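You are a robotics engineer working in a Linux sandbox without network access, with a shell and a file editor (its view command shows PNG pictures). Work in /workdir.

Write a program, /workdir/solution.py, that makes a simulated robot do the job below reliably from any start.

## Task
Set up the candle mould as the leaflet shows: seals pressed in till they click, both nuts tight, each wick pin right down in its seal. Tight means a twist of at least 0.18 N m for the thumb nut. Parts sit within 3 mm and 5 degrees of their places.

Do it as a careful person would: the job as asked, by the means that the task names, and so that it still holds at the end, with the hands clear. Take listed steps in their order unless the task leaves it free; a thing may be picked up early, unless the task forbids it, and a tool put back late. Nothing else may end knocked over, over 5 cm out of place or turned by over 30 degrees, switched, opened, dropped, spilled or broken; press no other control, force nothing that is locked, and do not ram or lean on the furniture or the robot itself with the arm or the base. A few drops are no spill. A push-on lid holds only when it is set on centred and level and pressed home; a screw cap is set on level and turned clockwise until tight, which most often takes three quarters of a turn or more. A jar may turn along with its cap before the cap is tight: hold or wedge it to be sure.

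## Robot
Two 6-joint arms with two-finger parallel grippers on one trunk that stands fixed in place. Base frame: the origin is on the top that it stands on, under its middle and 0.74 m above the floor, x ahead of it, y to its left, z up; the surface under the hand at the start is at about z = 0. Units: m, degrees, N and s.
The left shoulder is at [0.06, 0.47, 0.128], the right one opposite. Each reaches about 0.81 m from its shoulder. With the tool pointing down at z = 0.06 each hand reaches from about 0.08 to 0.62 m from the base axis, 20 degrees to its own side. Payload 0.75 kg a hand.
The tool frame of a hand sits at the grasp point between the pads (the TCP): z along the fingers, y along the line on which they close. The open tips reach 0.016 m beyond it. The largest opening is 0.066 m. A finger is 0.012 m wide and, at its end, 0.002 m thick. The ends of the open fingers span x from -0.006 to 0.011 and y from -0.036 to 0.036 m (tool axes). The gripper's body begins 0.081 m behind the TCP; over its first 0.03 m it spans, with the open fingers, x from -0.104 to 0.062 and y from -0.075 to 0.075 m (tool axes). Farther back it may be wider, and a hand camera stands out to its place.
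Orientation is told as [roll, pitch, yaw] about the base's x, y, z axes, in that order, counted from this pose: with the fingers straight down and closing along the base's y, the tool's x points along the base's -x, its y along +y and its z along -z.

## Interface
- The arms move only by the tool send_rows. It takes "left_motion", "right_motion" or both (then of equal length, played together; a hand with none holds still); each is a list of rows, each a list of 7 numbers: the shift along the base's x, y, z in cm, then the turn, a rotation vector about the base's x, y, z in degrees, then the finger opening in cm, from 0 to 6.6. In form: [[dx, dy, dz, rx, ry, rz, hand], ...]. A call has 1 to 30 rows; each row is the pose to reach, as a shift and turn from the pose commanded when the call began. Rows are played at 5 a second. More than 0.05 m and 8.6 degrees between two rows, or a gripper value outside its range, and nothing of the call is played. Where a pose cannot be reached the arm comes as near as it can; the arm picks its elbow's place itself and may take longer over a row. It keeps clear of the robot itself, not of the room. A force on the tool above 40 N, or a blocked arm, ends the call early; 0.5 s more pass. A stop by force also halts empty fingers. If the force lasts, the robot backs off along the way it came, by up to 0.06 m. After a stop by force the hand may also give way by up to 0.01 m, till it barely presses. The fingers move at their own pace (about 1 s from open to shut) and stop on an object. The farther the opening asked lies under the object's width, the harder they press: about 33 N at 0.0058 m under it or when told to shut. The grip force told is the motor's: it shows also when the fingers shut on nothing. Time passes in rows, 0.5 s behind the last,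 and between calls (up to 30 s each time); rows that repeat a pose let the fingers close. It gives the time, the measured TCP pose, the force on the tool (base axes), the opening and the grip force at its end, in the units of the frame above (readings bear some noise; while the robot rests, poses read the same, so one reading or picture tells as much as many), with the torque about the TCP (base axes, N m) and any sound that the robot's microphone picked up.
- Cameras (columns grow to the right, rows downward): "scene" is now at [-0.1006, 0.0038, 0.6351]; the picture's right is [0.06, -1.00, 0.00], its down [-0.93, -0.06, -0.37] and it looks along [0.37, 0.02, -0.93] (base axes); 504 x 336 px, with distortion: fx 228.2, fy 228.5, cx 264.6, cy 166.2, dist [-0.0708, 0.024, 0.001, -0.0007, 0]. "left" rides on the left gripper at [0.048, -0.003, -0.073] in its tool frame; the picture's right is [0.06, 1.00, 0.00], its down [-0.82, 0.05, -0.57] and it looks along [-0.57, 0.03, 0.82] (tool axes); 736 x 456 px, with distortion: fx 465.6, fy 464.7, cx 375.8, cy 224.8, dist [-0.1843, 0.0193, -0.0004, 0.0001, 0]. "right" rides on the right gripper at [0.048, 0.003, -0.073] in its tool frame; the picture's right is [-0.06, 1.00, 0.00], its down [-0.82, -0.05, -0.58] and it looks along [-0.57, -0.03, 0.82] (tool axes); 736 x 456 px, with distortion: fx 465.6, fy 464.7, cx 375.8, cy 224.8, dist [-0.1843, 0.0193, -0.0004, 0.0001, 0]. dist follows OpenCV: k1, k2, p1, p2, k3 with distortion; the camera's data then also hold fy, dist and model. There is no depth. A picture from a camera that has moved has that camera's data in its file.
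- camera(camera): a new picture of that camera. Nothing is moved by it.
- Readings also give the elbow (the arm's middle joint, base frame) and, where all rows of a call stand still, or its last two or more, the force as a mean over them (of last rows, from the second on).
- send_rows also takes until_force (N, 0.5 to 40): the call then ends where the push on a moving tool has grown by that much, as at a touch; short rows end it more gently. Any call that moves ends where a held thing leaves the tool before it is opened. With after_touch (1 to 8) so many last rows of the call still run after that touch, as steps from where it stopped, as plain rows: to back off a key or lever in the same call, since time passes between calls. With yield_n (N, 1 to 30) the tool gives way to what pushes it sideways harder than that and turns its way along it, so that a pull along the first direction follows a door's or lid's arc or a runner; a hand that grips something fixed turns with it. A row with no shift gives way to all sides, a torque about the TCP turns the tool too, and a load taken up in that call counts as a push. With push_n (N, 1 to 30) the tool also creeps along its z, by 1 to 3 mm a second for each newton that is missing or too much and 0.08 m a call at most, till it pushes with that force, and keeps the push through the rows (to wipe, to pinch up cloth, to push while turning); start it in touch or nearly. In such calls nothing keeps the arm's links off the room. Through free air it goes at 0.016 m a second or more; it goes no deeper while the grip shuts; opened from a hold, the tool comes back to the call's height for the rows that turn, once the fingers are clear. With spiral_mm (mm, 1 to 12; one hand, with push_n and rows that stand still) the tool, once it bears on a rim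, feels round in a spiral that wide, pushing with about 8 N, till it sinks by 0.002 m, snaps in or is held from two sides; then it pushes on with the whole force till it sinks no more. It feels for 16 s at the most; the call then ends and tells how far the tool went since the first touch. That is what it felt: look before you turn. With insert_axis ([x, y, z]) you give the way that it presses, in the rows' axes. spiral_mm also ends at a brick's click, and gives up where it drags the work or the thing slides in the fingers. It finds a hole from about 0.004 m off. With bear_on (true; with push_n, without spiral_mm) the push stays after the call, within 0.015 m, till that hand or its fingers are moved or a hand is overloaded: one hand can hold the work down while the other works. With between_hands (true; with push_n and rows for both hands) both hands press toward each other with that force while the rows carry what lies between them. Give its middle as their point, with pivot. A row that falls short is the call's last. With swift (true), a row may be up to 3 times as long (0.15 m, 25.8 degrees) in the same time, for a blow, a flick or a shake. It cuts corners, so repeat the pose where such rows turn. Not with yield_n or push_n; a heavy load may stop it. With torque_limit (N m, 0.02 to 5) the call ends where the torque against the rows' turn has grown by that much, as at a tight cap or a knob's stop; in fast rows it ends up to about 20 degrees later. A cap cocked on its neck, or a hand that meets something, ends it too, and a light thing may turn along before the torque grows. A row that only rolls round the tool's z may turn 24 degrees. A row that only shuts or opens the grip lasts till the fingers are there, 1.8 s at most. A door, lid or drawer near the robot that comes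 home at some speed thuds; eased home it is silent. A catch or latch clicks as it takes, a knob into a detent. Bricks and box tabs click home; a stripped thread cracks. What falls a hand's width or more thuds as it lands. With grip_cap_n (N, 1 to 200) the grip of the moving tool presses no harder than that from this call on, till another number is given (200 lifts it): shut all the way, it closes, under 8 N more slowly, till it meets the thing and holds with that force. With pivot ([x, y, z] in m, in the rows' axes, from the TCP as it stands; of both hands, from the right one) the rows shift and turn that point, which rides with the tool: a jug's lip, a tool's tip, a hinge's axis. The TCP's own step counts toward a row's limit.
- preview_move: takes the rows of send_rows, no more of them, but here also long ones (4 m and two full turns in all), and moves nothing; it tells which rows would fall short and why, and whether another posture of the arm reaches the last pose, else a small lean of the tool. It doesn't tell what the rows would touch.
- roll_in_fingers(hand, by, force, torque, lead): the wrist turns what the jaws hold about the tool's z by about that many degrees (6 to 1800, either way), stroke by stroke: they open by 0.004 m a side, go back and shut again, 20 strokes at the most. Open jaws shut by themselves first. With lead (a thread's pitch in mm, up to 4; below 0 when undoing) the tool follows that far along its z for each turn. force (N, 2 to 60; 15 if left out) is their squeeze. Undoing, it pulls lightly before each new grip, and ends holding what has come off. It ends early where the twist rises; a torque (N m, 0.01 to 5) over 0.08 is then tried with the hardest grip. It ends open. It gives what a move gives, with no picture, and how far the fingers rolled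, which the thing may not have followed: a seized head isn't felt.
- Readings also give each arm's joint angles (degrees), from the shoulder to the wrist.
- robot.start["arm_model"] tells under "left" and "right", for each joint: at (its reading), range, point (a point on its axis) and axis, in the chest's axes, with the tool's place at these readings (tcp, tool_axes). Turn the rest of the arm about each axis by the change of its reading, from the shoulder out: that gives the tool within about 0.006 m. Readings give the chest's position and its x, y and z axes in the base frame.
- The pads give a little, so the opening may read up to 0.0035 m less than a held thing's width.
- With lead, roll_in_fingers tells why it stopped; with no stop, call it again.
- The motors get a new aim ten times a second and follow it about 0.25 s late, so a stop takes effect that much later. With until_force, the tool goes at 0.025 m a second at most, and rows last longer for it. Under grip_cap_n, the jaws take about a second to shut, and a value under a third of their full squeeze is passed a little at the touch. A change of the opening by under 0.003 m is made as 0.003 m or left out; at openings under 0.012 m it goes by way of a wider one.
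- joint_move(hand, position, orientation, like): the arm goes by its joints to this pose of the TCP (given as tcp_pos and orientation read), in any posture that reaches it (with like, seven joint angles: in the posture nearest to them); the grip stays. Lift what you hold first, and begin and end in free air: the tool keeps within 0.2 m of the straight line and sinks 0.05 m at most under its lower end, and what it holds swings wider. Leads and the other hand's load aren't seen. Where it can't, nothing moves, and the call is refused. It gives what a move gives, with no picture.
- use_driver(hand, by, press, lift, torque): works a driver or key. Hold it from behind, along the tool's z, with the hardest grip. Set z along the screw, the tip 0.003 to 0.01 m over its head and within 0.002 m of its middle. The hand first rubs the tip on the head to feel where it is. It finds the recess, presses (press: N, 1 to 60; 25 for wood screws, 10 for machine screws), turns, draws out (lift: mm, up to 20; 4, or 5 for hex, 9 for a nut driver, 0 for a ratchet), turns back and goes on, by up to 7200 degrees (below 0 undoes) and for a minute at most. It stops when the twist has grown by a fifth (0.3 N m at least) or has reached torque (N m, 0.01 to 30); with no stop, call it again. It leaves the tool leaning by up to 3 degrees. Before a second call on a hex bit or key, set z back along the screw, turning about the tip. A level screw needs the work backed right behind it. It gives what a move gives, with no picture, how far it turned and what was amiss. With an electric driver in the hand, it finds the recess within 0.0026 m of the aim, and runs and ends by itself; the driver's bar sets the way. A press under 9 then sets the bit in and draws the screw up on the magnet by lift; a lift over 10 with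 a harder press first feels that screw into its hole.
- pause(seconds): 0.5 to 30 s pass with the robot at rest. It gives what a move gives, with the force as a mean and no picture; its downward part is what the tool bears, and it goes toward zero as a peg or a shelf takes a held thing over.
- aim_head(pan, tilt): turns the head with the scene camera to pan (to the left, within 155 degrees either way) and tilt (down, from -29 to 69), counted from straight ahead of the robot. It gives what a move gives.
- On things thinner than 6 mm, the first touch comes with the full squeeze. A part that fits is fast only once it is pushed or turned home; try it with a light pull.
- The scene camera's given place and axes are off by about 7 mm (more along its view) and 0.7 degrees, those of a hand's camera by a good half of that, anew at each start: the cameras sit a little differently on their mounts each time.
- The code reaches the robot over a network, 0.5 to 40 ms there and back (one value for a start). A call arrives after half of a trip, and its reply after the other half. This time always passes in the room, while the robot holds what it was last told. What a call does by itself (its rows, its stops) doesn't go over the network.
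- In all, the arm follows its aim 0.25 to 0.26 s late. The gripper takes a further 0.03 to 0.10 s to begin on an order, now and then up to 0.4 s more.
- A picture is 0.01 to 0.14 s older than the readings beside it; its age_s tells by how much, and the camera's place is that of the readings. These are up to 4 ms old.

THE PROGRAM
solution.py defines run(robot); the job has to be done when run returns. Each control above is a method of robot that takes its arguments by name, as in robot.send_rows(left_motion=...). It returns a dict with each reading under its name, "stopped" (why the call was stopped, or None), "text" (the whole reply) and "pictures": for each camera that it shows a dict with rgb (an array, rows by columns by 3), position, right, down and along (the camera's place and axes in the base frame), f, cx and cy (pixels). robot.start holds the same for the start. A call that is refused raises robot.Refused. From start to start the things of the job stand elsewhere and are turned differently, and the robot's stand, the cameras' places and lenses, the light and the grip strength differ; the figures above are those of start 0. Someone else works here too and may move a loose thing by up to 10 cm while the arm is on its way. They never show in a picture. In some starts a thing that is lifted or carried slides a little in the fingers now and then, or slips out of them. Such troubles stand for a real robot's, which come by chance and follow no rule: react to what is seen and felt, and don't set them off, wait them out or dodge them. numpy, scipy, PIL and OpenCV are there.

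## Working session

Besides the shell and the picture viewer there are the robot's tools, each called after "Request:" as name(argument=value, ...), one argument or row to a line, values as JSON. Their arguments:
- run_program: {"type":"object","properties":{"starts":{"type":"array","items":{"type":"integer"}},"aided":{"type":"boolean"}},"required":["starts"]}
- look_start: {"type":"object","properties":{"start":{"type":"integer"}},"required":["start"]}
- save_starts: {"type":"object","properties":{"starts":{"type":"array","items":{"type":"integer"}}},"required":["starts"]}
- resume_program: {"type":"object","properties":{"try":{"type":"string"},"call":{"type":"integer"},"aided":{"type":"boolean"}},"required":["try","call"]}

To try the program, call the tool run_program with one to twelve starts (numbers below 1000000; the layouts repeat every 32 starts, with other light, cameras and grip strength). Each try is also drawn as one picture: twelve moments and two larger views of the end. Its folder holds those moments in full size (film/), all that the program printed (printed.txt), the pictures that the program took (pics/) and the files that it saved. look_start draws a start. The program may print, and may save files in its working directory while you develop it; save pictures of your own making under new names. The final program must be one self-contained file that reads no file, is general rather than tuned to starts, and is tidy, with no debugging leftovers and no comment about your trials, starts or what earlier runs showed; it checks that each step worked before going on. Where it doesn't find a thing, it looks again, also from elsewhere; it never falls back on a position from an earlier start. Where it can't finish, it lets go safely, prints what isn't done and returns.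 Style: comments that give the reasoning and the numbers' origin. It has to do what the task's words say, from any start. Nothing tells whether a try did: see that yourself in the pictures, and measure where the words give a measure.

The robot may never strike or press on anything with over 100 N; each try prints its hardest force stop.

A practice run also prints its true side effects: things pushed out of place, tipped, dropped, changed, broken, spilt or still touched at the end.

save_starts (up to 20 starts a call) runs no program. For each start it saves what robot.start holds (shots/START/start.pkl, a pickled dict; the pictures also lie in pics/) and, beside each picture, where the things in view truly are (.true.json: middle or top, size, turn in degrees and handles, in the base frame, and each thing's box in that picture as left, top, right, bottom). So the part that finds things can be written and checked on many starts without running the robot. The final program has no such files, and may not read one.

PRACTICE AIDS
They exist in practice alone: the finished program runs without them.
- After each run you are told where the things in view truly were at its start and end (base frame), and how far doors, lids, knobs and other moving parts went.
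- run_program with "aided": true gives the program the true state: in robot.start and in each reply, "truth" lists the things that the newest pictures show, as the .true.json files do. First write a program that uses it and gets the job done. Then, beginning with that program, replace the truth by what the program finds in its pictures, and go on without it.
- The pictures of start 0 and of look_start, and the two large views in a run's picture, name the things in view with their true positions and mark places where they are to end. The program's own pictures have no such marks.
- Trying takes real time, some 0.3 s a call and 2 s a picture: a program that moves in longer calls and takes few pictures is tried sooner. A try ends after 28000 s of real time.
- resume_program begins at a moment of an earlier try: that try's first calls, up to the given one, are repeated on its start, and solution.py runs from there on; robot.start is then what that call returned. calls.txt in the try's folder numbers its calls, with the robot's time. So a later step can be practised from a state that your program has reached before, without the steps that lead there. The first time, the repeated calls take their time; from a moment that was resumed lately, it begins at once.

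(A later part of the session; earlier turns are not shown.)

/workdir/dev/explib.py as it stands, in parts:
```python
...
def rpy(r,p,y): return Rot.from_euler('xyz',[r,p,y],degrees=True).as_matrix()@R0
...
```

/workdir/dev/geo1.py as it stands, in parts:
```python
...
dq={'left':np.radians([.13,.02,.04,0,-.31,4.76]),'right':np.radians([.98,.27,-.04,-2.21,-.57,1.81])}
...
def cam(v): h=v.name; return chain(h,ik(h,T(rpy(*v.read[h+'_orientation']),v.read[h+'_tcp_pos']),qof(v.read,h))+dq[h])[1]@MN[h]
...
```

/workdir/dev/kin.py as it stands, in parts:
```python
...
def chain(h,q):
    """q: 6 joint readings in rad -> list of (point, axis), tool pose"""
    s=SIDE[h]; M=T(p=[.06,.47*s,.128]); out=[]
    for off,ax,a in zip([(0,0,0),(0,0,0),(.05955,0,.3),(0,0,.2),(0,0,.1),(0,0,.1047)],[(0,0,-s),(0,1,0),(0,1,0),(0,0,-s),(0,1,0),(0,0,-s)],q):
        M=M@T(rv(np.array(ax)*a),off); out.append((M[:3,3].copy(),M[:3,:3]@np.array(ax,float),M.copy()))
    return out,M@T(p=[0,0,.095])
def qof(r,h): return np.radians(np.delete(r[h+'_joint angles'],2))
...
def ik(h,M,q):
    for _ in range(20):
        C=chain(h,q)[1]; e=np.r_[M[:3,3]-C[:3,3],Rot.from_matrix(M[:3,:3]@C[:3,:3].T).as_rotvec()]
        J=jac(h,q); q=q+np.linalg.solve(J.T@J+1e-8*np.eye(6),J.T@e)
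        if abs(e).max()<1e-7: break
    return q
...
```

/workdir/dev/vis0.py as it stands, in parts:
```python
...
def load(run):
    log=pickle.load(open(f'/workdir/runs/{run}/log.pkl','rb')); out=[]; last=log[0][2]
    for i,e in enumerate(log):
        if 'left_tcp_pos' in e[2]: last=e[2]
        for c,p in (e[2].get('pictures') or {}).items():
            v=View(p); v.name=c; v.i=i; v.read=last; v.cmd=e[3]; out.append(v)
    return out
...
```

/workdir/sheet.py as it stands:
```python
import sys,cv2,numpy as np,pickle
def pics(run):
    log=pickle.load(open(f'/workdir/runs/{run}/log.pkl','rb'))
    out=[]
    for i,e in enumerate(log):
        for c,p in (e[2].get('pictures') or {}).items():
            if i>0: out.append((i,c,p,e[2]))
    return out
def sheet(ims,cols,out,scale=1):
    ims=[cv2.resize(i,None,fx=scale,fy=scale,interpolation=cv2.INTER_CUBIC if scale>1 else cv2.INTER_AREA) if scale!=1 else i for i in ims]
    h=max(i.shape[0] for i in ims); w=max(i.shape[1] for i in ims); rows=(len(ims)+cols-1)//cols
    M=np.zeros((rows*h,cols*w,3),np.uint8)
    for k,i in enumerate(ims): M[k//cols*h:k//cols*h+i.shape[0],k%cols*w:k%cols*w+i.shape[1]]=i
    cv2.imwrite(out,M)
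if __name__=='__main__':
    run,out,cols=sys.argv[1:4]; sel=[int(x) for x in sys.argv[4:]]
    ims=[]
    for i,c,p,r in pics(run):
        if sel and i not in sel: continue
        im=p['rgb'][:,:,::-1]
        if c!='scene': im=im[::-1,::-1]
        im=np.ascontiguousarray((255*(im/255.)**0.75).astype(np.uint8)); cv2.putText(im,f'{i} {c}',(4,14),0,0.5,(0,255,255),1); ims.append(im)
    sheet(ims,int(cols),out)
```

View /workdir/start0/pics/000_scene.png

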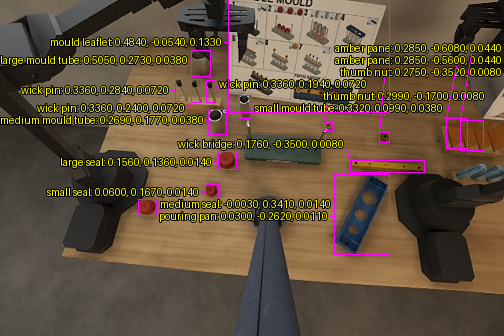

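```bash
cd /workdir; python3 - <<'E'
import pickle
from sheet import pics
print([(i,c) for i,c,p,r in pics('006_start3')])
print([(i,c) for i,c,p,r in pics('005_start3')])
print([(i,c) for i,c,p,r in pics('007_start3')])
E
python3 sheet.py 006_start3 v/a.png 3; python3 -c "
import cv2
im=cv2.imread('/workdir/v/a.png'); print(im.shape)
cv2.imwrite('/workdir/v/a.png',cv2.resize(im,None,fx=.7,fy=.7,interpolation=cv2.INTER_AREA))"; cat shots/3/pics/*scene*.true.json | head -60; ls shots/3 shots/3/pics
```

```text
[(4, 'left'), (6, 'left'), (9, 'left'), (11, 'left'), (14, 'left'), (16, 'left'), (19, 'right'), (21, 'right'), (23, 'right'), (25, 'right'), (28, 'right'), (31, 'right'), (33, 'right'), (35, 'scene')]
(2280, 2208, 3)
{"time_s": 0.0, "things": [{"name": "small mould tube", "centre": [0.186, -0.037, 0.038], "size": [0.032, 0.032, 0.075], "yaw": 42.0, "tilt": 0, "foot_top_z": [0.0, 0.075], "box": [274, 165, 289, 191]}, {"name": "medium mould tube", "centre": [0.362, 0.322, 0.038], "size": [0.04, 0.04, 0.075], "yaw": -71.0, "tilt": 0, "foot_top_z": [0.0, 0.075], "box": [134, 106, 159, 135]}, {"name": "large mould tube", "centre": [0.504, 0.338, 0.038], "size": [0.048, 0.048, 0.075], "yaw": -180.0, "tilt": 0, "foot_top_z": [0.0, 0.075], "box": [139, 66, 164, 97]}, {"name": "pouring pan", "centre": [0.093, -0.201, 0.011], "size": [0.222, 0.058, 0.022], "yaw": -63.0, "tilt": 0, "foot_top_z": [0.0, 0.022], "box": [304, 187, 397, 253]}, {"name": "wick bridge", "centre": [0.332, -0.279, 0.008], "size": [0.222, 0.018, 0.016], "yaw": -75.0, "tilt": 0, "foot_top_z": [0.0, 0.016], "box": [328, 121, 405, 148]}, {"name": "wick pin", "centre": [0.436, 0.284, 0.072], "size": [0.014, 0.014, 0.133], "yaw": -90.0, "tilt": 1, "foot_top_z": [0.005, 0.138], "box": [151, 72, 165, 98]}, {"name":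 "wick pin", "centre": [0.436, 0.24, 0.072], "size": [0.014, 0.014, 0.133], "yaw": -90.0, "tilt": 1, "foot_top_z": [0.005, 0.138], "box": [168, 71, 181, 97]}, {"name": "wick pin", "centre": [0.436, 0.194, 0.072], "size": [0.014, 0.014, 0.133], "yaw": -90.0, "tilt": 1, "foot_top_z": [0.005, 0.138]}, {"name": "small seal", "centre": [0.366, 0.173, 0.014], "size": [0.034, 0.034, 0.027], "yaw": -88.0, "tilt": 0, "foot_top_z": [0.0, 0.027], "box": [197, 118, 210, 132]}, {"name": "medium seal", "centre": [0.278, 0.397, 0.014], "size": [0.042, 0.042, 0.027], "yaw": 4.0, "tilt": 0, "foot_top_z": [0.0, 0.027], "box": [109, 145, 127, 161]}, {"name": "large seal", "centre": [0.257, 0.154, 0.014], "size": [0.05, 0.05, 0.027], "yaw": 137.0, "tilt": 0, "foot_top_z": [0.0, 0.027], "box": [197, 149, 217, 169]}, {"name": "thumb nut", "centre": [0.432, -0.175, 0.008], "size": [0.028, 0.028, 0.016], "yaw": 72.0, "tilt": 0, "foot_top_z": [0.0, 0.016], "box": [321, 100, 330, 110]}, {"name": "thumb nut", "centre": [0.407, -0.365, 0.008], "size": [0.028, 0.028, 0.016], "yaw": -162.0, "tilt": 0, "foot_top_z": [0.0, 0.016], "box": [386, 107, 397, 118]}, {"name": "mould base", "centre": [0.305, -0.03, 0.076], "size": [0.23, 0.08, 0.152], "yaw": -90.0, "tilt": 0, "foot_top_z": [0.0, 0.152], "box": [233, 108, 324, 157]}, {"name": "mould leaflet", "centre": [0.604, 0.032, 0.133], "size": [0.42, 0.193, 0.265], "yaw": -89.0, "tilt": 0, "foot_top_z": [0.0, 0.265], "box": [174, -12, 334, 90]}]}shots/3:
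pics
start.pkl

shots/3/pics:
000_left.json
000_left.png
000_left.true.json
000_right.json
000_right.png
000_right.true.json
000_scene.json
000_scene.png
000_scene.true.jsonTraceback (most recent call last):
  File "<stdin>", line 4, in <module>
  File "/workdir/sheet.py", line 3, in pics
    log=pickle.load(open(f'/workdir/runs/{run}/log.pkl','rb'))
                    ~~~~^^^^^^^^^^^^^^^^^^^^^^^^^^^^^^^^^^^^^
FileNotFoundError: [Errno 2] No such file or directory: '/workdir/runs/005_start3/log.pkl'
```

View /workdir/v/a.png

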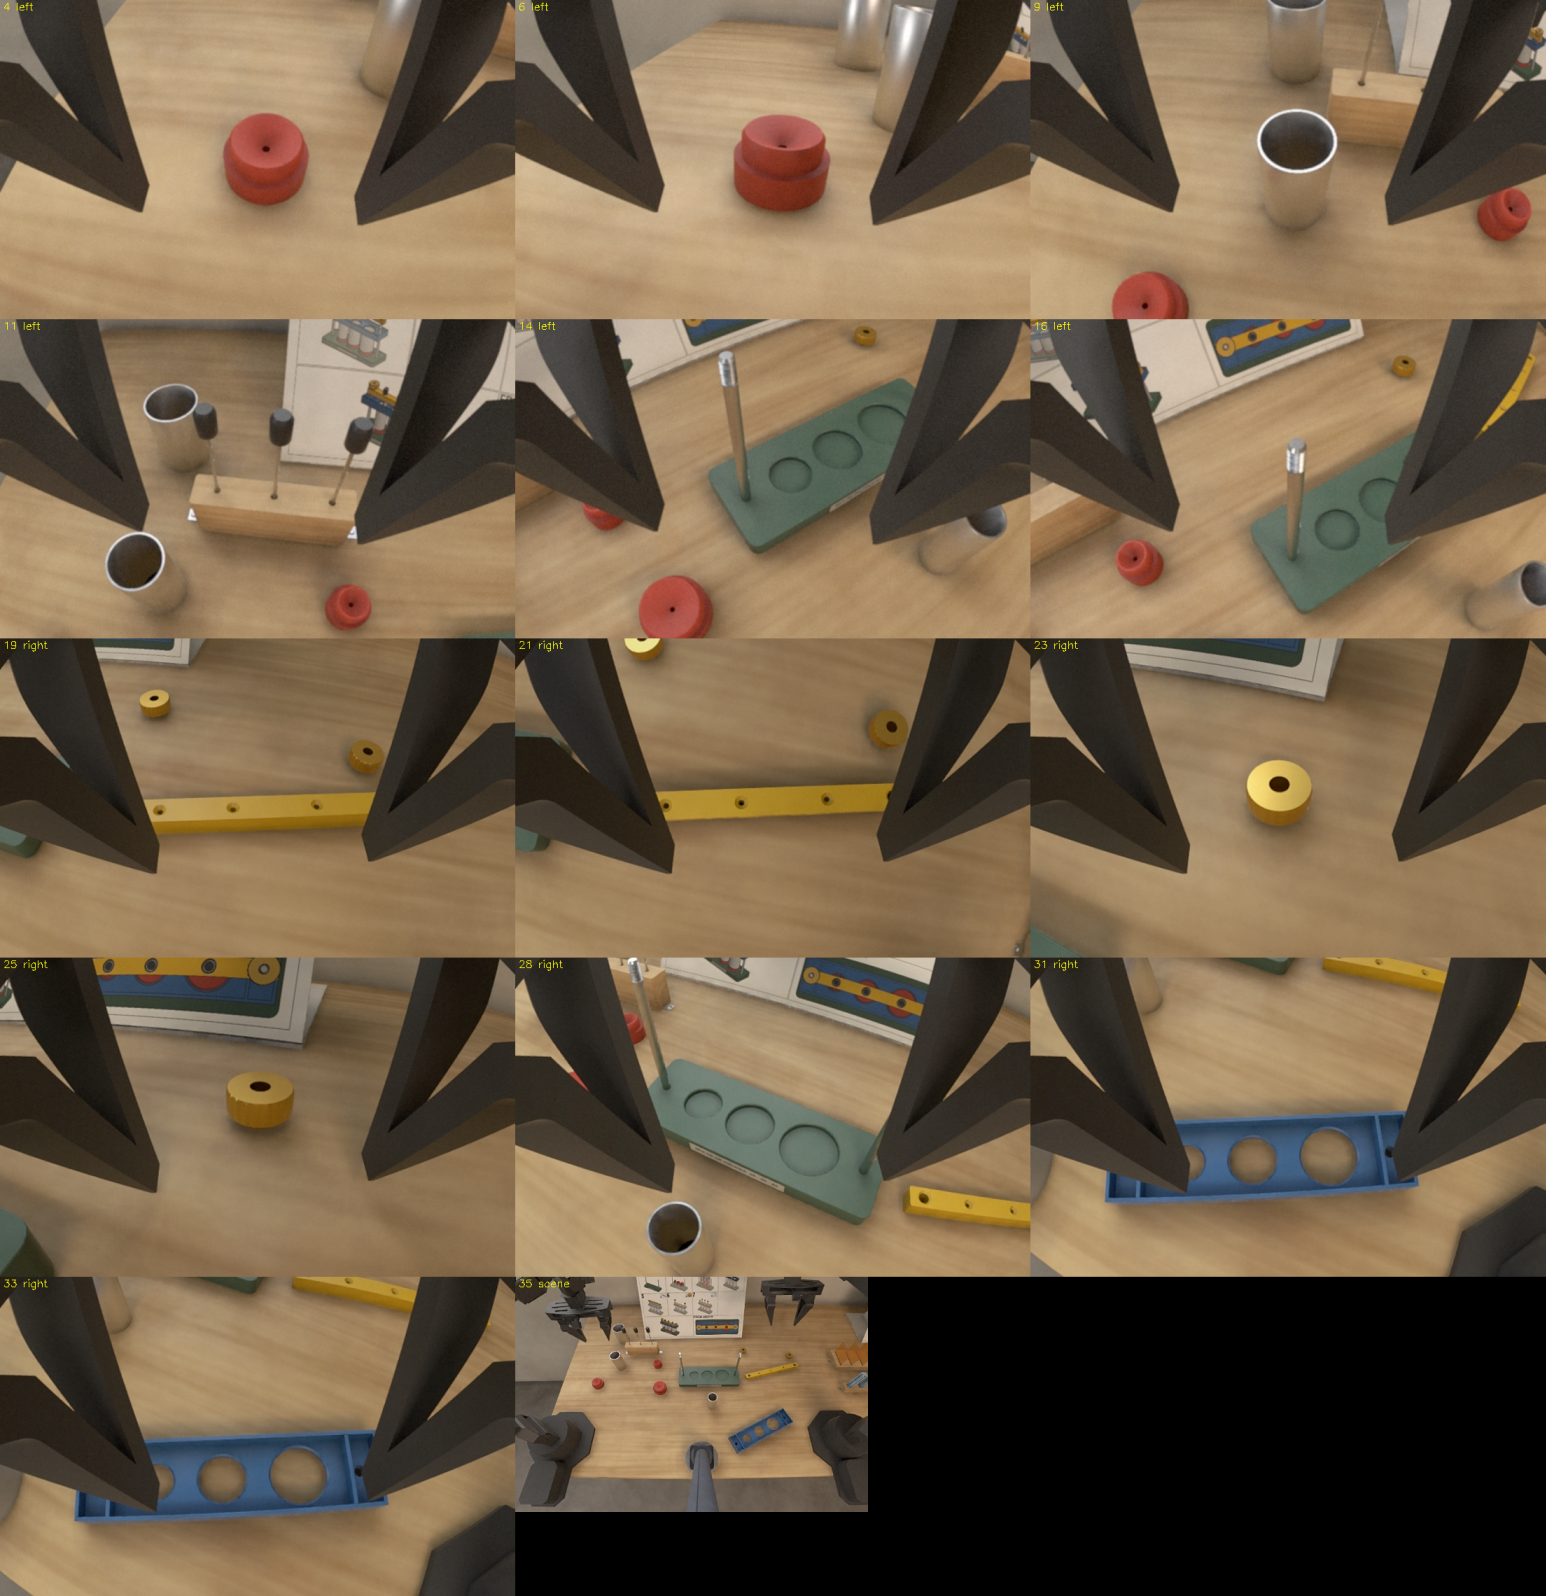

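```bash
cd /workdir/dev; cat e3.py; cat fric2.py; cat plot.py; python3 fric2.py | head -70
```

```text
def exp(b):
    h='left'; p=np.array([0.27,0.1,0.2]); R=azt(-50,15)
    b.jm('right',[0.3,-0.35,0.25],rpy(0,0,0)); b.jm(h,p,R)
    for t in (0.5,1,3): b.call('pause',seconds=t); b.say(h)
    for d in ([0,0,1],[0.6,-0.8,0],[0.8,0.6,0]):
        d=np.array(d)
        for k in list(range(1,11))+list(range(9,-11,-1))+list(range(-9,1)):
            b.go(h,p+d*k*0.002)
        b.call('pause',seconds=2); b.say(h)
    for ax in ([0.8,0.6,0],[0,0,1]):
        for k in list(range(1,7))+list(range(5,-7,-1))+list(range(-5,1)):
            b.go(h,p,Rot.from_rotvec(np.array(ax)*k*0.5,degrees=True).as_matrix()@R)
    for st in (0.04,0.01,0.004):
        for z in (0.06,0):
            b.go(h,p+[0,0,z],R,step=st); b.call('pause',seconds=1); b.say(h)
from kin import *
from plot import plot
np.set_printoptions(linewidth=200,suppress=True,precision=2)
h='left'; pan=[]
def qfine(r,h):
    q0=qof(r,h); M=T(rpy(*r[h+'_orientation']),r[h+'_tcp_pos']); C=chain(h,q0)[1]
    e=np.r_[M[:3,3]-C[:3,3],Rot.from_matrix(M[:3,:3]@C[:3,:3].T).as_rotvec()]; J=jac(h,q0); w=np.r_[[1/1e-4]*3,[1/np.radians(.1)]*3]
    return q0+np.linalg.lstsq(np.vstack([J*w[:,None],np.eye(6)/np.radians(.1)]),np.r_[e*w,np.zeros(6)],rcond=None)[0]
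log=pickle.load(open(f'/workdir/runs/008_start3/log.pkl','rb'))[2:]
Q=[];C=[];F=[];G=[]
for n,k,r,cmd in log:
    q=qfine(r,h); Q.append(q); C.append(ik(h,T(cmd[h][1],cmd[h][0]),q)); F.append(-jac(h,q).T@np.r_[r[h+'_force'],r[h+'_torque']]); G.append(grav(h,q))
Q=np.degrees(Q);C=np.degrees(C);F=np.array(F);G=np.array(G)
for j in range(6):
    A=np.c_[(C-Q)[:,j],np.ones(len(Q))]; c=np.linalg.lstsq(A,F[:,j],rcond=None)[0]; print(j,c,np.std(A@c-F[:,j]),G[:,j].mean())
    pan.append((f'j{j} cmd-q(blue) torque(red) dq(green)',[(C-Q)[:,j],F[:,j]/max(abs(c[0]),.3)*np.sign(c[0])-c[1]/c[0],np.clip(np.r_[0,np.diff(Q[:,j])],-.6,.6)]))
plot(pan,'/workdir/v/a.png',h=220)
import numpy as np, cv2
def plot(panels,out,w=1500,h=170):
    ims=[]
    for title,series in panels:
        im=np.full((h,w,3),255,np.uint8); lo=min(np.min(s) for s in series); hi=max(np.max(s) for s in series)+1e-9
        n=max(len(s) for s in series)
        if lo<0<hi: y=int(h-8-(0-lo)/(hi-lo)*(h-24)); cv2.line(im,(0,y),(w,y),(200,200,200),1)
        for s,c in zip(series,[(255,0,0),(0,0,255),(0,150,0),(0,150,200),(200,0,200)]):
            P=np.c_[20+np.arange(len(s))*(w-40)/n,h-8-(np.array(s)-lo)/(hi-lo)*(h-24)].astype(np.int32); cv2.polylines(im,[P],False,c,1,cv2.LINE_AA)
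            for p in P: cv2.circle(im,tuple(p),2,c,-1)
        cv2.putText(im,f'{title} [{lo:.2f},{hi:.2f}]',(4,12),0,0.45,(0,0,0),1); cv2.line(im,(0,h-1),(w,h-1),(0,0,0),1); ims.append(im)
    cv2.imwrite(out,np.vstack(ims))
0 [ 0.57 -0.01] 0.24182696745471916 0.0
1 [-0.25 -0.55] 0.9419684827122249 5.0058132645703495
2 [5.44 3.18] 1.4288971363527874 3.61207516372816
3 [0.09 0.01] 0.11551237480240531 0.04381875040339332
4 [-3.43  0.26] 1.2652022467599875 0.19967750118688365
5 [-0.03 -0.  ] 0.028907091388789427 -0.0001742453326785723
```

View /workdir/v/a.png

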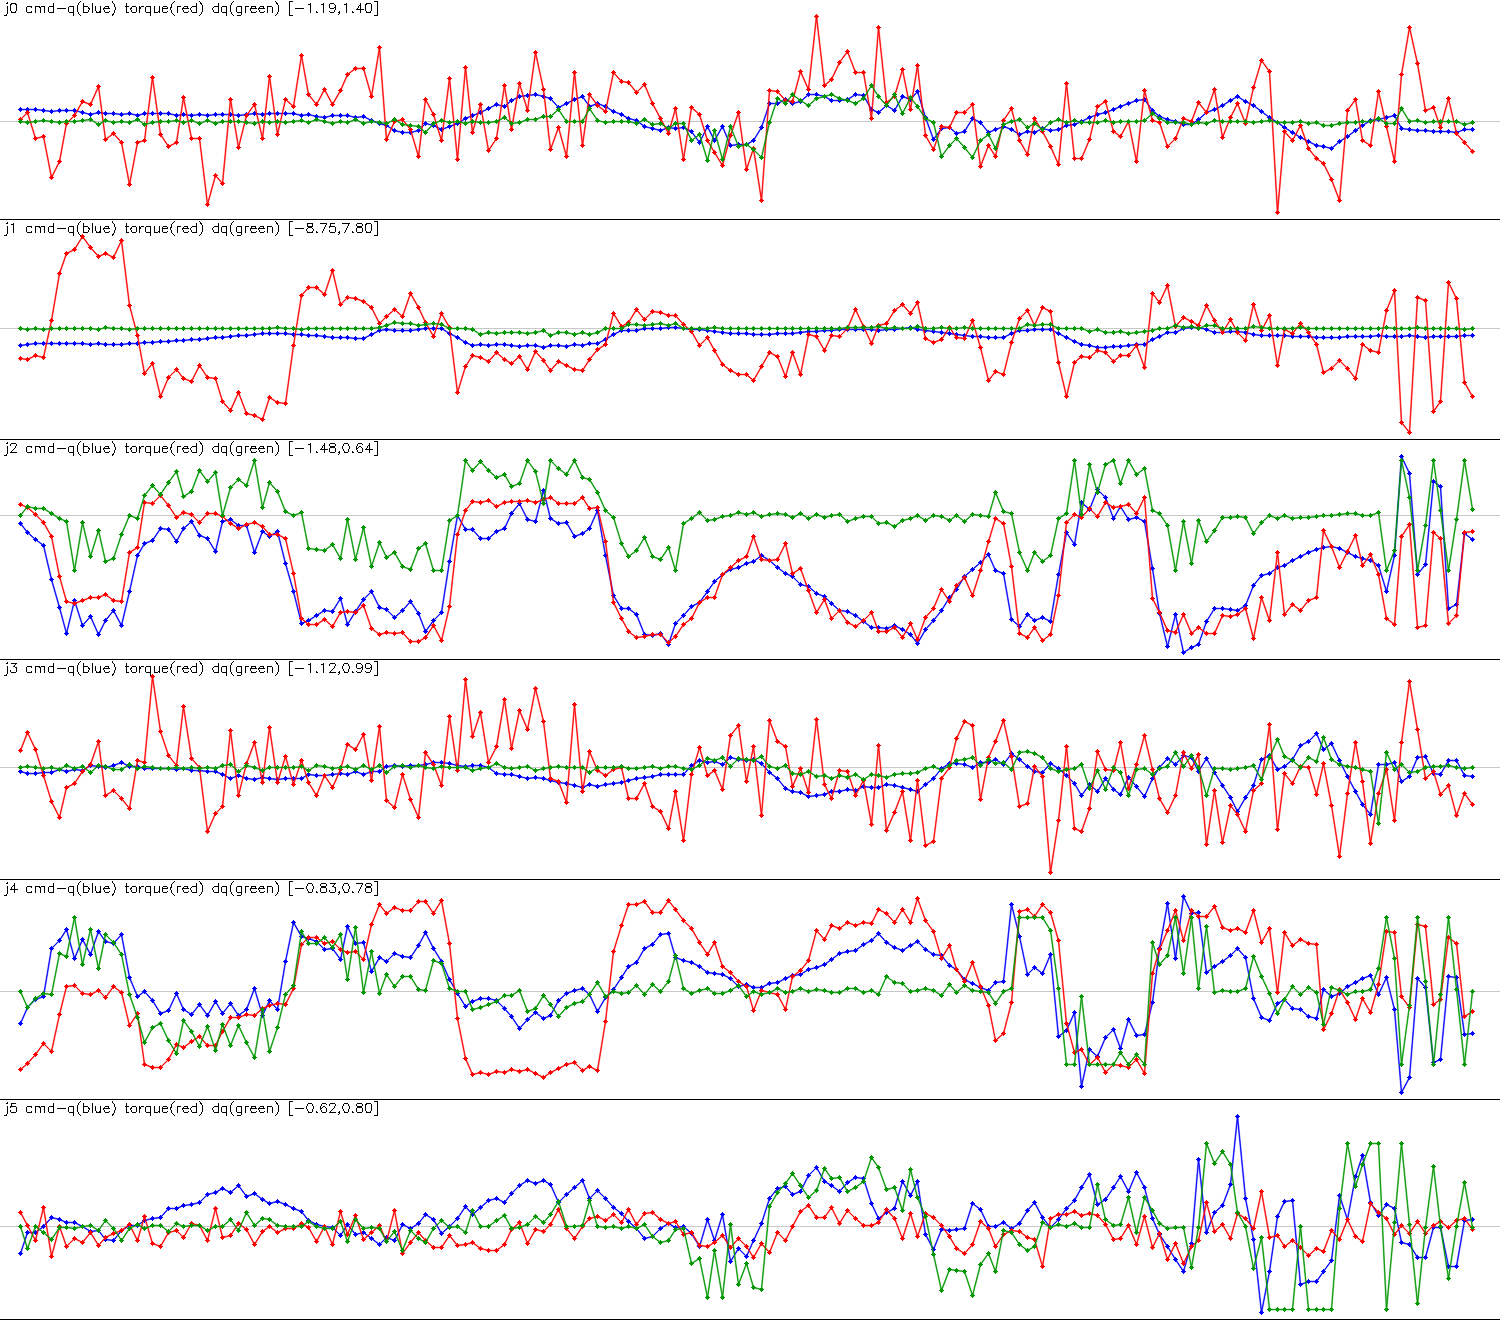

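```bash
cd /workdir/dev; cat geo1.py | head -40; cd ..; python3 - <<'E'
import pickle,numpy as np
log=pickle.load(open('/workdir/runs/007_start3/log.pkl','rb'))
for i,e in enumerate(log):
    if i>88: print(i,e[0],e[1].get('camera',''),e[2].get('left_tcp_pos'),e[2].get('left_orientation'),e[2].get('left_opening'),e[2].get('right_tcp_pos'),e[2].get('right_orientation'))
p=log[0][2]['pictures']['left']; print({k:v for k,v in p.items() if k!='rgb'})
print(log[5][2]['text'])
E
```

```text
import sys; sys.path.insert(0,'/workdir')
from kin import *
from sheet import sheet
dq={'left':np.radians([.13,.02,.04,0,-.31,4.76]),'right':np.radians([.98,.27,-.04,-2.21,-.57,1.81])}
MN={'left':ex([0.0478,-0.0022,-0.0733,-0.4902,-0.4614,1.4596])@ex(np.r_[-.00144,-.0008,-.00058,np.radians([.44,.12,.09])]),'right':ex([0.0476,0.0029,-0.0724,-0.4691,-0.4979,1.5744])@ex(np.r_[.0049,.002,-.0022,np.radians([-.17,-.16,-.14])])}
def cam(v): h=v.name; return chain(h,ik(h,T(rpy(*v.read[h+'_orientation']),v.read[h+'_tcp_pos']),qof(v.read,h))+dq[h])[1]@MN[h]
def rect(v,O,A,B,ra,rb,res,grid):
    a,b=np.meshgrid(np.arange(*ra,res),np.arange(*rb,res)[::-1]); P=np.array(O)+a[...,None]*np.array(A)+b[...,None]*np.array(B)
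    im=(255*(v.samp(v.rgb,v.px(ap(inv(cam(v)),P)))[:,:,::-1]/255.)**.6).astype(np.uint8); H,W=a.shape
    for x in np.arange(ra[0],ra[1],grid): c=int((x-ra[0])/res); cv2.line(im,(c,H-8),(c,H),(255,0,0),1); cv2.putText(im,str(round(x*1000)),(c-8,H-10),0,.33,(0,0,0)); im[::8,c]=(255,255,255)
    for y in np.arange(rb[0],rb[1],grid): c=H-1-int((y-rb[0])/res); cv2.putText(im,str(round(y*1000)),(0,c),0,.33,(0,0,0)); im[c,::8]=(255,255,255)
    return im
def side(v,c,ra,rb,res,grid):
    e=cam(v)[:3,3]-[*c,0]; A=np.array([-e[1],e[0],0])/np.hypot(*e[:2]); print('elev',np.degrees(np.arctan2(e[2],np.hypot(*e[:2]))))
    return rect(v,[*c,0],A,[0,0,1],ra,rb,res,grid)
def top(v,c,z,yaw,ra,rb,res,grid): R=Rz(yaw); return rect(v,[*c,z],R[:,0],R[:,1],ra,rb,res,grid)
if __name__=='__main__':
    V={v.i:v for v in load('006_start3')}; W={v.i:v for v in load('007_start3')}
    r1=[top(V[31],[.093,-.201],.022,-63,(-.12,.12),(-.04,.04),.000135,.01),top(V[21],[.332,-.279],.016,-75,(-.12,.12),(-.02,.02),.000135,.01),top(V[28],[.332,-.279],.016,-75,(-.12,.12),(-.02,.02),.000135,.01),top(V[31],[.093,-.201],.004,-63,(-.12,.12),(-.04,.04),.000135,.01)]
    cv2.imwrite('/workdir/v/a.png',np.vstack(r1))
    sheet([side(V[6],[.278,.397],(-.03,.03),(-.015,.045),.0001,.005),side(V[25],[.432,-.175],(-.03,.03),(-.015,.045),.0001,.005),top(V[9],[.362,.322],.075,0,(-.03,.03),(-.03,.03),.0001,.005),side(V[11],[.436,.24],(-.03,.03),(.09,.15),.0001,.005),side(V[16],[.305,.068],(-.03,.03),(.11,.17),.0001,.005),top(V[11],[.436,.24],.04,-90,(-.09,.09),(-.09,.09),.0003,.015)],3,'/workdir/v/b.png')
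89 camera right None None None None None
90 send_rows  [0.3001, 0.3484, 0.2449] [0.4, 0.7, -0.2] 0.066 [0.2117, -0.0743, 0.23] [0.3, 5.1, 38.7]
91 camera right None None None None None
92 send_rows  [0.3001, 0.3484, 0.245] [0.4, 0.7, -0.2] 0.066 [0.2997, -0.3447, 0.2469] [-0.2, 0.8, 0.2]
93 send_rows  [0.2488, 0.1045, 0.1936] [1.0, 0.4, -0.2] 0.066 [0.2993, -0.3452, 0.2465] [-0.3, 0.9, 0.3]
94 send_rows  [0.2497, 0.1025, 0.1935] [0.9, 0.4, -0.1] 0.066 [0.2498, -0.1241, 0.2615] [0.8, -48.7, 89.4]
95 camera right None None None None None
96 send_rows  [0.2498, 0.1021, 0.194] [0.3, 0.8, -44.5] 0.066 [0.2503, -0.1233, 0.2622] [0.8, -48.8, 89.4]
97 camera right None None None None None
98 send_rows  [0.2497, 0.1022, 0.1942] [-0.4, 0.8, -89.5] 0.066 [0.2504, -0.1231, 0.2626] [0.8, -48.9, 89.4]
99 camera right None None None None None
100 send_rows  [0.249, 0.1017, 0.1935] [-1.0, 0.3, -134.8] 0.066 [0.2504, -0.1231, 0.2629] [0.7, -48.9, 89.4]
101 camera right None None None None None
102 send_rows  [0.2493, 0.1014, 0.1935] [0.9, -0.3, 44.6] 0.066 [0.2508, -0.1223, 0.2636] [0.6, -49.0, 89.5]
103 camera right None None None None None
104 send_rows  [0.2493, 0.1013, 0.1935] [0.4, -0.8, 89.8] 0.066 [0.2509, -0.1222, 0.2638] [0.6, -49.0, 89.5]
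105 camera right None None None None None
106 send_rows  [0.2494, 0.1009, 0.1933] [0.8, 0.4, 0.2] 0.0153 [0.251, -0.122, 0.2639] [0.6, -49.0, 89.5]
107 send_rows  [0.2493, 0.1009, 0.1933] [-0.4, 0.7, -89.7] 0.0153 [0.2511, -0.1219, 0.2641] [0.6, -49.1, 89.5]
108 camera right None None None None None
109 camera left None None None None None
110 send_rows  [0.2489, 0.0979, 0.2653] [-0.3, -84.2, -90.0] 0.0658 [0.251, -0.1217, 0.2641] [0.6, -49.1, 89.5]
111 camera right None None None None None
112 send_rows  [0.2469, 0.3003, 0.246] [0.3, 0.5, -0.2] 0.0498 [0.2511, -0.1216, 0.2642] [0.6, -49.1, 89.5]
113 camera left None None None None None
114 send_rows  [0.2473, 0.3007, 0.2463] [0.3, 0.5, -0.3] 0.0348 [0.2511, -0.1215, 0.2642] [0.6, -49.1, 89.5]
115 camera left None None None None None
116 send_rows  [0.2473, 0.3005, 0.2464] [0.3, 0.5, -0.1] 0.0198 [0.2511, -0.1215, 0.2642] [0.6, -49.1, 89.5]
117 camera left None None None None None
118 send_rows  [0.2474, 0.3005, 0.2465] [0.3, 0.5, -0.1] 0.0 [0.2511, -0.1214, 0.2642] [0.6, -49.1, 89.5]
119 camera left None None None None None
{'position': array([0.2275, 0.0879, 0.3537]), 'right': array([-0.0548,  0.9984,  0.0156]), 'down': array([0.8208, 0.0361, 0.5701]), 'along': array([ 0.5686,  0.044 , -0.8214]), 'f': 465.6, 'cx': 375.8, 'cy': 224.8, 'fy': 464.7, 'dist': array([-1.843e-01,  1.930e-02, -4.000e-04,  1.000e-04,  0.000e+00]), 'model': 'radial', 'age_s': 0.017}
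time: 6.7
left_tcp_pos: [0.238, 0.1485, 0.2558]
left_orientation: [-0.1, 1.6, -64.7]
left_force: [-5.2, 9.7, -6.6]
left_torque: [-0.28, -0.03, 0.0]
left_opening: 0.066
left_grip_force: 0.1
left_joint angles: [61.1, 2.9, 0.0, 81.2, 0.0, 97.6, -3.6]
left_elbow: [0.0961, 0.4048, 0.4248]
right_tcp_pos: [0.3011, -0.3491, 0.2448]
right_orientation: [-0.4, 1.2, 0.2]
right_force: [6.6, 3.8, 3.7]
right_torque: [-0.09, 0.27, -0.02]
right_opening: 0.066
right_grip_force: 0.1
right_joint angles: [26.6, -16.0, 0.0, 103.8, 0.2, 93.5, 26.4]
right_elbow: [0.0371, -0.4809, 0.433]
left joints allow a turn about the tool's z of: [170.0, -170.0]
chest position: [0.0, 0.0001, 0.1278]
chest axes: [[1.0, 0.0, 0.0], [0.0, 1.0, 0.0], [0.0, 0.0, 1.0]]
head pan, tilt: [-0.7, 62.2]
```

```bash
mkdir -p /workdir/src; cd /workdir/src
cat > m1_math.py <<'E'
import heapq
import itertools

import cv2
import numpy as np
from scipy.spatial import ConvexHull
from scipy.spatial.transform import Rotation

MM = 1e-3
DEG = np.pi / 180


class Trouble(Exception):
    """A step did not work; the caller may try it again."""


# ---------------------------------------------------------------------------
# Poses: 4 x 4 matrices, metres and radians
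# ---------------------------------------------------------------------------

def pose(R=np.eye(3), p=(0, 0, 0)):
    M = np.eye(4)
    M[:3, :3], M[:3, 3] = R, p
    return M


def inverse(M):
    return pose(M[:3, :3].T, -M[:3, :3].T @ M[:3, 3])


def turn(w):
    return cv2.Rodrigues(np.asarray(w, float))[0]


def turn_of(R):
    return Rotation.from_matrix(R).as_rotvec()


def twist(x):
    return pose(turn(x[3:6]), x[:3])


def about_x(a):
    c, s = np.cos(a), np.sin(a)
    return np.array([[1, 0, 0], [0, c, -s], [0, s, c]])


def about_y(a):
    c, s = np.cos(a), np.sin(a)
    return np.array([[c, 0, s], [0, 1, 0], [-s, 0, c]])


def about_z(a):
    c, s = np.cos(a), np.sin(a)
    return np.array([[c, -s, 0], [s, c, 0], [0, 0, 1]])


def apply(M, P):
    return np.asarray(P) @ M[:3, :3].T + M[:3, 3]


def shifted(M, d):
    return pose(M[:3, :3], M[:3, 3] + d)


def raised(M, h):
    return shifted(M, (0, 0, h))


def nudged(M, x):
    """M shifted by x[:3] and turned by x[3:] about its own origin, both in the outer axes."""
    return pose(turn(x[3:6]) @ M[:3, :3], M[:3, 3] + x[:3])


def gap(M, goal):
    """The nudge that takes M to goal."""
    return np.r_[goal[:3, 3] - M[:3, 3], turn_of(goal[:3, :3] @ M[:3, :3].T)]


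def upright(x, y, yaw=0.0, z=0.0):
    return pose(about_z(yaw), (x, y, z))


def yaw_of(M):
    return np.arctan2(M[1, 0], M[0, 0])


def tilt_of(M):
    return np.arccos(np.clip(M[2, 2], -1, 1))


def norm(v):
    return float(np.linalg.norm(v))


def wrap(a):
    return (a + np.pi) % (2 * np.pi) - np.pi


# ---------------------------------------------------------------------------
# Arm geometry, read off robot.start["arm_model"]
# ---------------------------------------------------------------------------

FINGERS_DOWN = np.diag([-1.0, 1.0, -1.0])
SHOULDER = {"left": np.array([0.06, 0.47, 0.128]), "right": np.array([0.06, -0.47, 0.128])}
UPPER_ARM = np.array([0.05955, 0, 0.3])
FOREARM, HAND = 0.3, 0.1997
# The joints turn about z, y, y, z, y, z. Their ranges are cut by the offsets that a
# reading may have, and the wrist is kept bent one way, clear of its singular pose.
JOINT_MIN = np.array([-165, -95, 22, -125, 16, -162]) * DEG
JOINT_MAX = np.array([165, 66, 160, 125, 120, 162]) * DEG


def skeleton(hand, q):
    """Points on the six joint axes, the axes, and the tool pose."""
    R, points, axes = np.eye(3), [], []
    p = SHOULDER[hand]
    for j, link in enumerate([None, None, UPPER_ARM, None, (0, 0, FOREARM), None]):
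        if link is not None:
            p = p + R @ link
        roll = j in (0, 3, 5)
        points.append(p)
        axes.append(R[:, 2 if roll else 1])
        R = R @ (about_z if roll else about_y)(q[j])
    return np.array(points), np.array(axes), pose(R, p + HAND * R[:, 2])


def forward(hand, q):
    return skeleton(hand, q)[2]


def jacobian(hand, q, at=None):
    points, axes, tool = skeleton(hand, q)
    at = tool[:3, 3] if at is None else at
    return np.hstack([np.cross(axes, at - points), axes]).T


def joints_for(hand, M):
    """The elbow-up, wrist-bent joint angles for a tool pose; None beyond the arm's length."""
    d = M[:3, 3] - HAND * M[:3, 2] - SHOULDER[hand]
    upper, crook = norm(UPPER_ARM), np.arctan2(UPPER_ARM[0], UPPER_ARM[2])
    c = (d @ d - upper ** 2 - FOREARM ** 2) / (2 * upper * FOREARM)
    if abs(c) > 1:
        return None
    bend = np.arccos(c)
    waist = np.arctan2(d[1], d[0])
    shoulder = (np.arctan2(np.hypot(d[0], d[1]), d[2]) - crook
                - np.arctan2(FOREARM * np.sin(bend), upper + FOREARM * c))
    elbow = bend + crook
    W = (about_z(waist) @ about_y(shoulder + elbow)).T @ M[:3, :3]
    return np.array([waist, shoulder, elbow, np.arctan2(W[1, 2], W[0, 2]),
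                     np.arccos(np.clip(W[2, 2], -1, 1)), np.arctan2(W[2, 1], -W[2, 0])])


def reach(hand, M):
    """Like joints_for, but only within the ranges that are planned with."""
    q = joints_for(hand, M)
    return q if q is not None and (q > JOINT_MIN).all() and (q < JOINT_MAX).all() else None


def leaning(azimuth, lean):
    """Tool axes with the fingers closing level. The camera looks toward azimuth; a positive
    lean swings the fingers that way (camera below), a negative one back (camera on top)."""
    return about_z(azimuth) @ about_y(-lean) @ FINGERS_DOWN
E
cd ../dev; cat > hull.py <<'E'
from geo1 import *
from scipy.spatial import ConvexHull
W={v.i:v for v in load('007_start3')}
def box(x,y,z): return np.array([[a,b,c] for a in x for b in y for c in z],float)
def pieces(o):
    f=np.array([(-3,0,18),(8,0,18),(-3,3,18),(8,3,18),(10,6,11),(-6,6,11),(30,3,-40),(-30,3,-40),(20,26,-36),(-20,26,-36),(30,0,-68),(-30,0,-68),(30,26,-68),(-30,26,-68)],float)+[0,o/2,0]
    return [f,f*[1,-1,1],box((-30,25),(-75,75),(-68,-96)),box((-40,20),(-20,20),(-96,-180)),box((30,62),(-11,11),(-70,-92)),box((-104,-40),(-22,22),(-90,-135))]
ims=[]
for i in (95,97,99,105,108,111):
    v=W[i]; r=v.read; h='left'; Tt=chain(h,ik(h,T(rpy(*r[h+'_orientation']),r[h+'_tcp_pos']),qof(r,h))+dq[h])[1]
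    M=inv(cam(v))@Tt; im=np.ascontiguousarray((255*(v.rgb[:,:,::-1]/255.)**.45).astype(np.uint8))
    for P,col in zip(pieces(r['left_opening']*1000),[(0,255,0),(0,255,0),(0,0,255),(255,0,0),(0,255,255),(255,0,255)]):
        H=ConvexHull(P); E=np.vstack([np.linspace(P[a],P[b],20) for s in H.simplices for a,b in((s[0],s[1]),(s[1],s[2]),(s[0],s[2]))])*1e-3
        cv2.polylines(im,[cv2.convexHull(v.px(ap(M,E)).astype(np.int32))],True,col,1,cv2.LINE_AA)
    ims.append(im[::-1,::-1])
sheet(ims,2,'/workdir/v/a.png')
E
python3 hull.py
```

```text
(no output)
```

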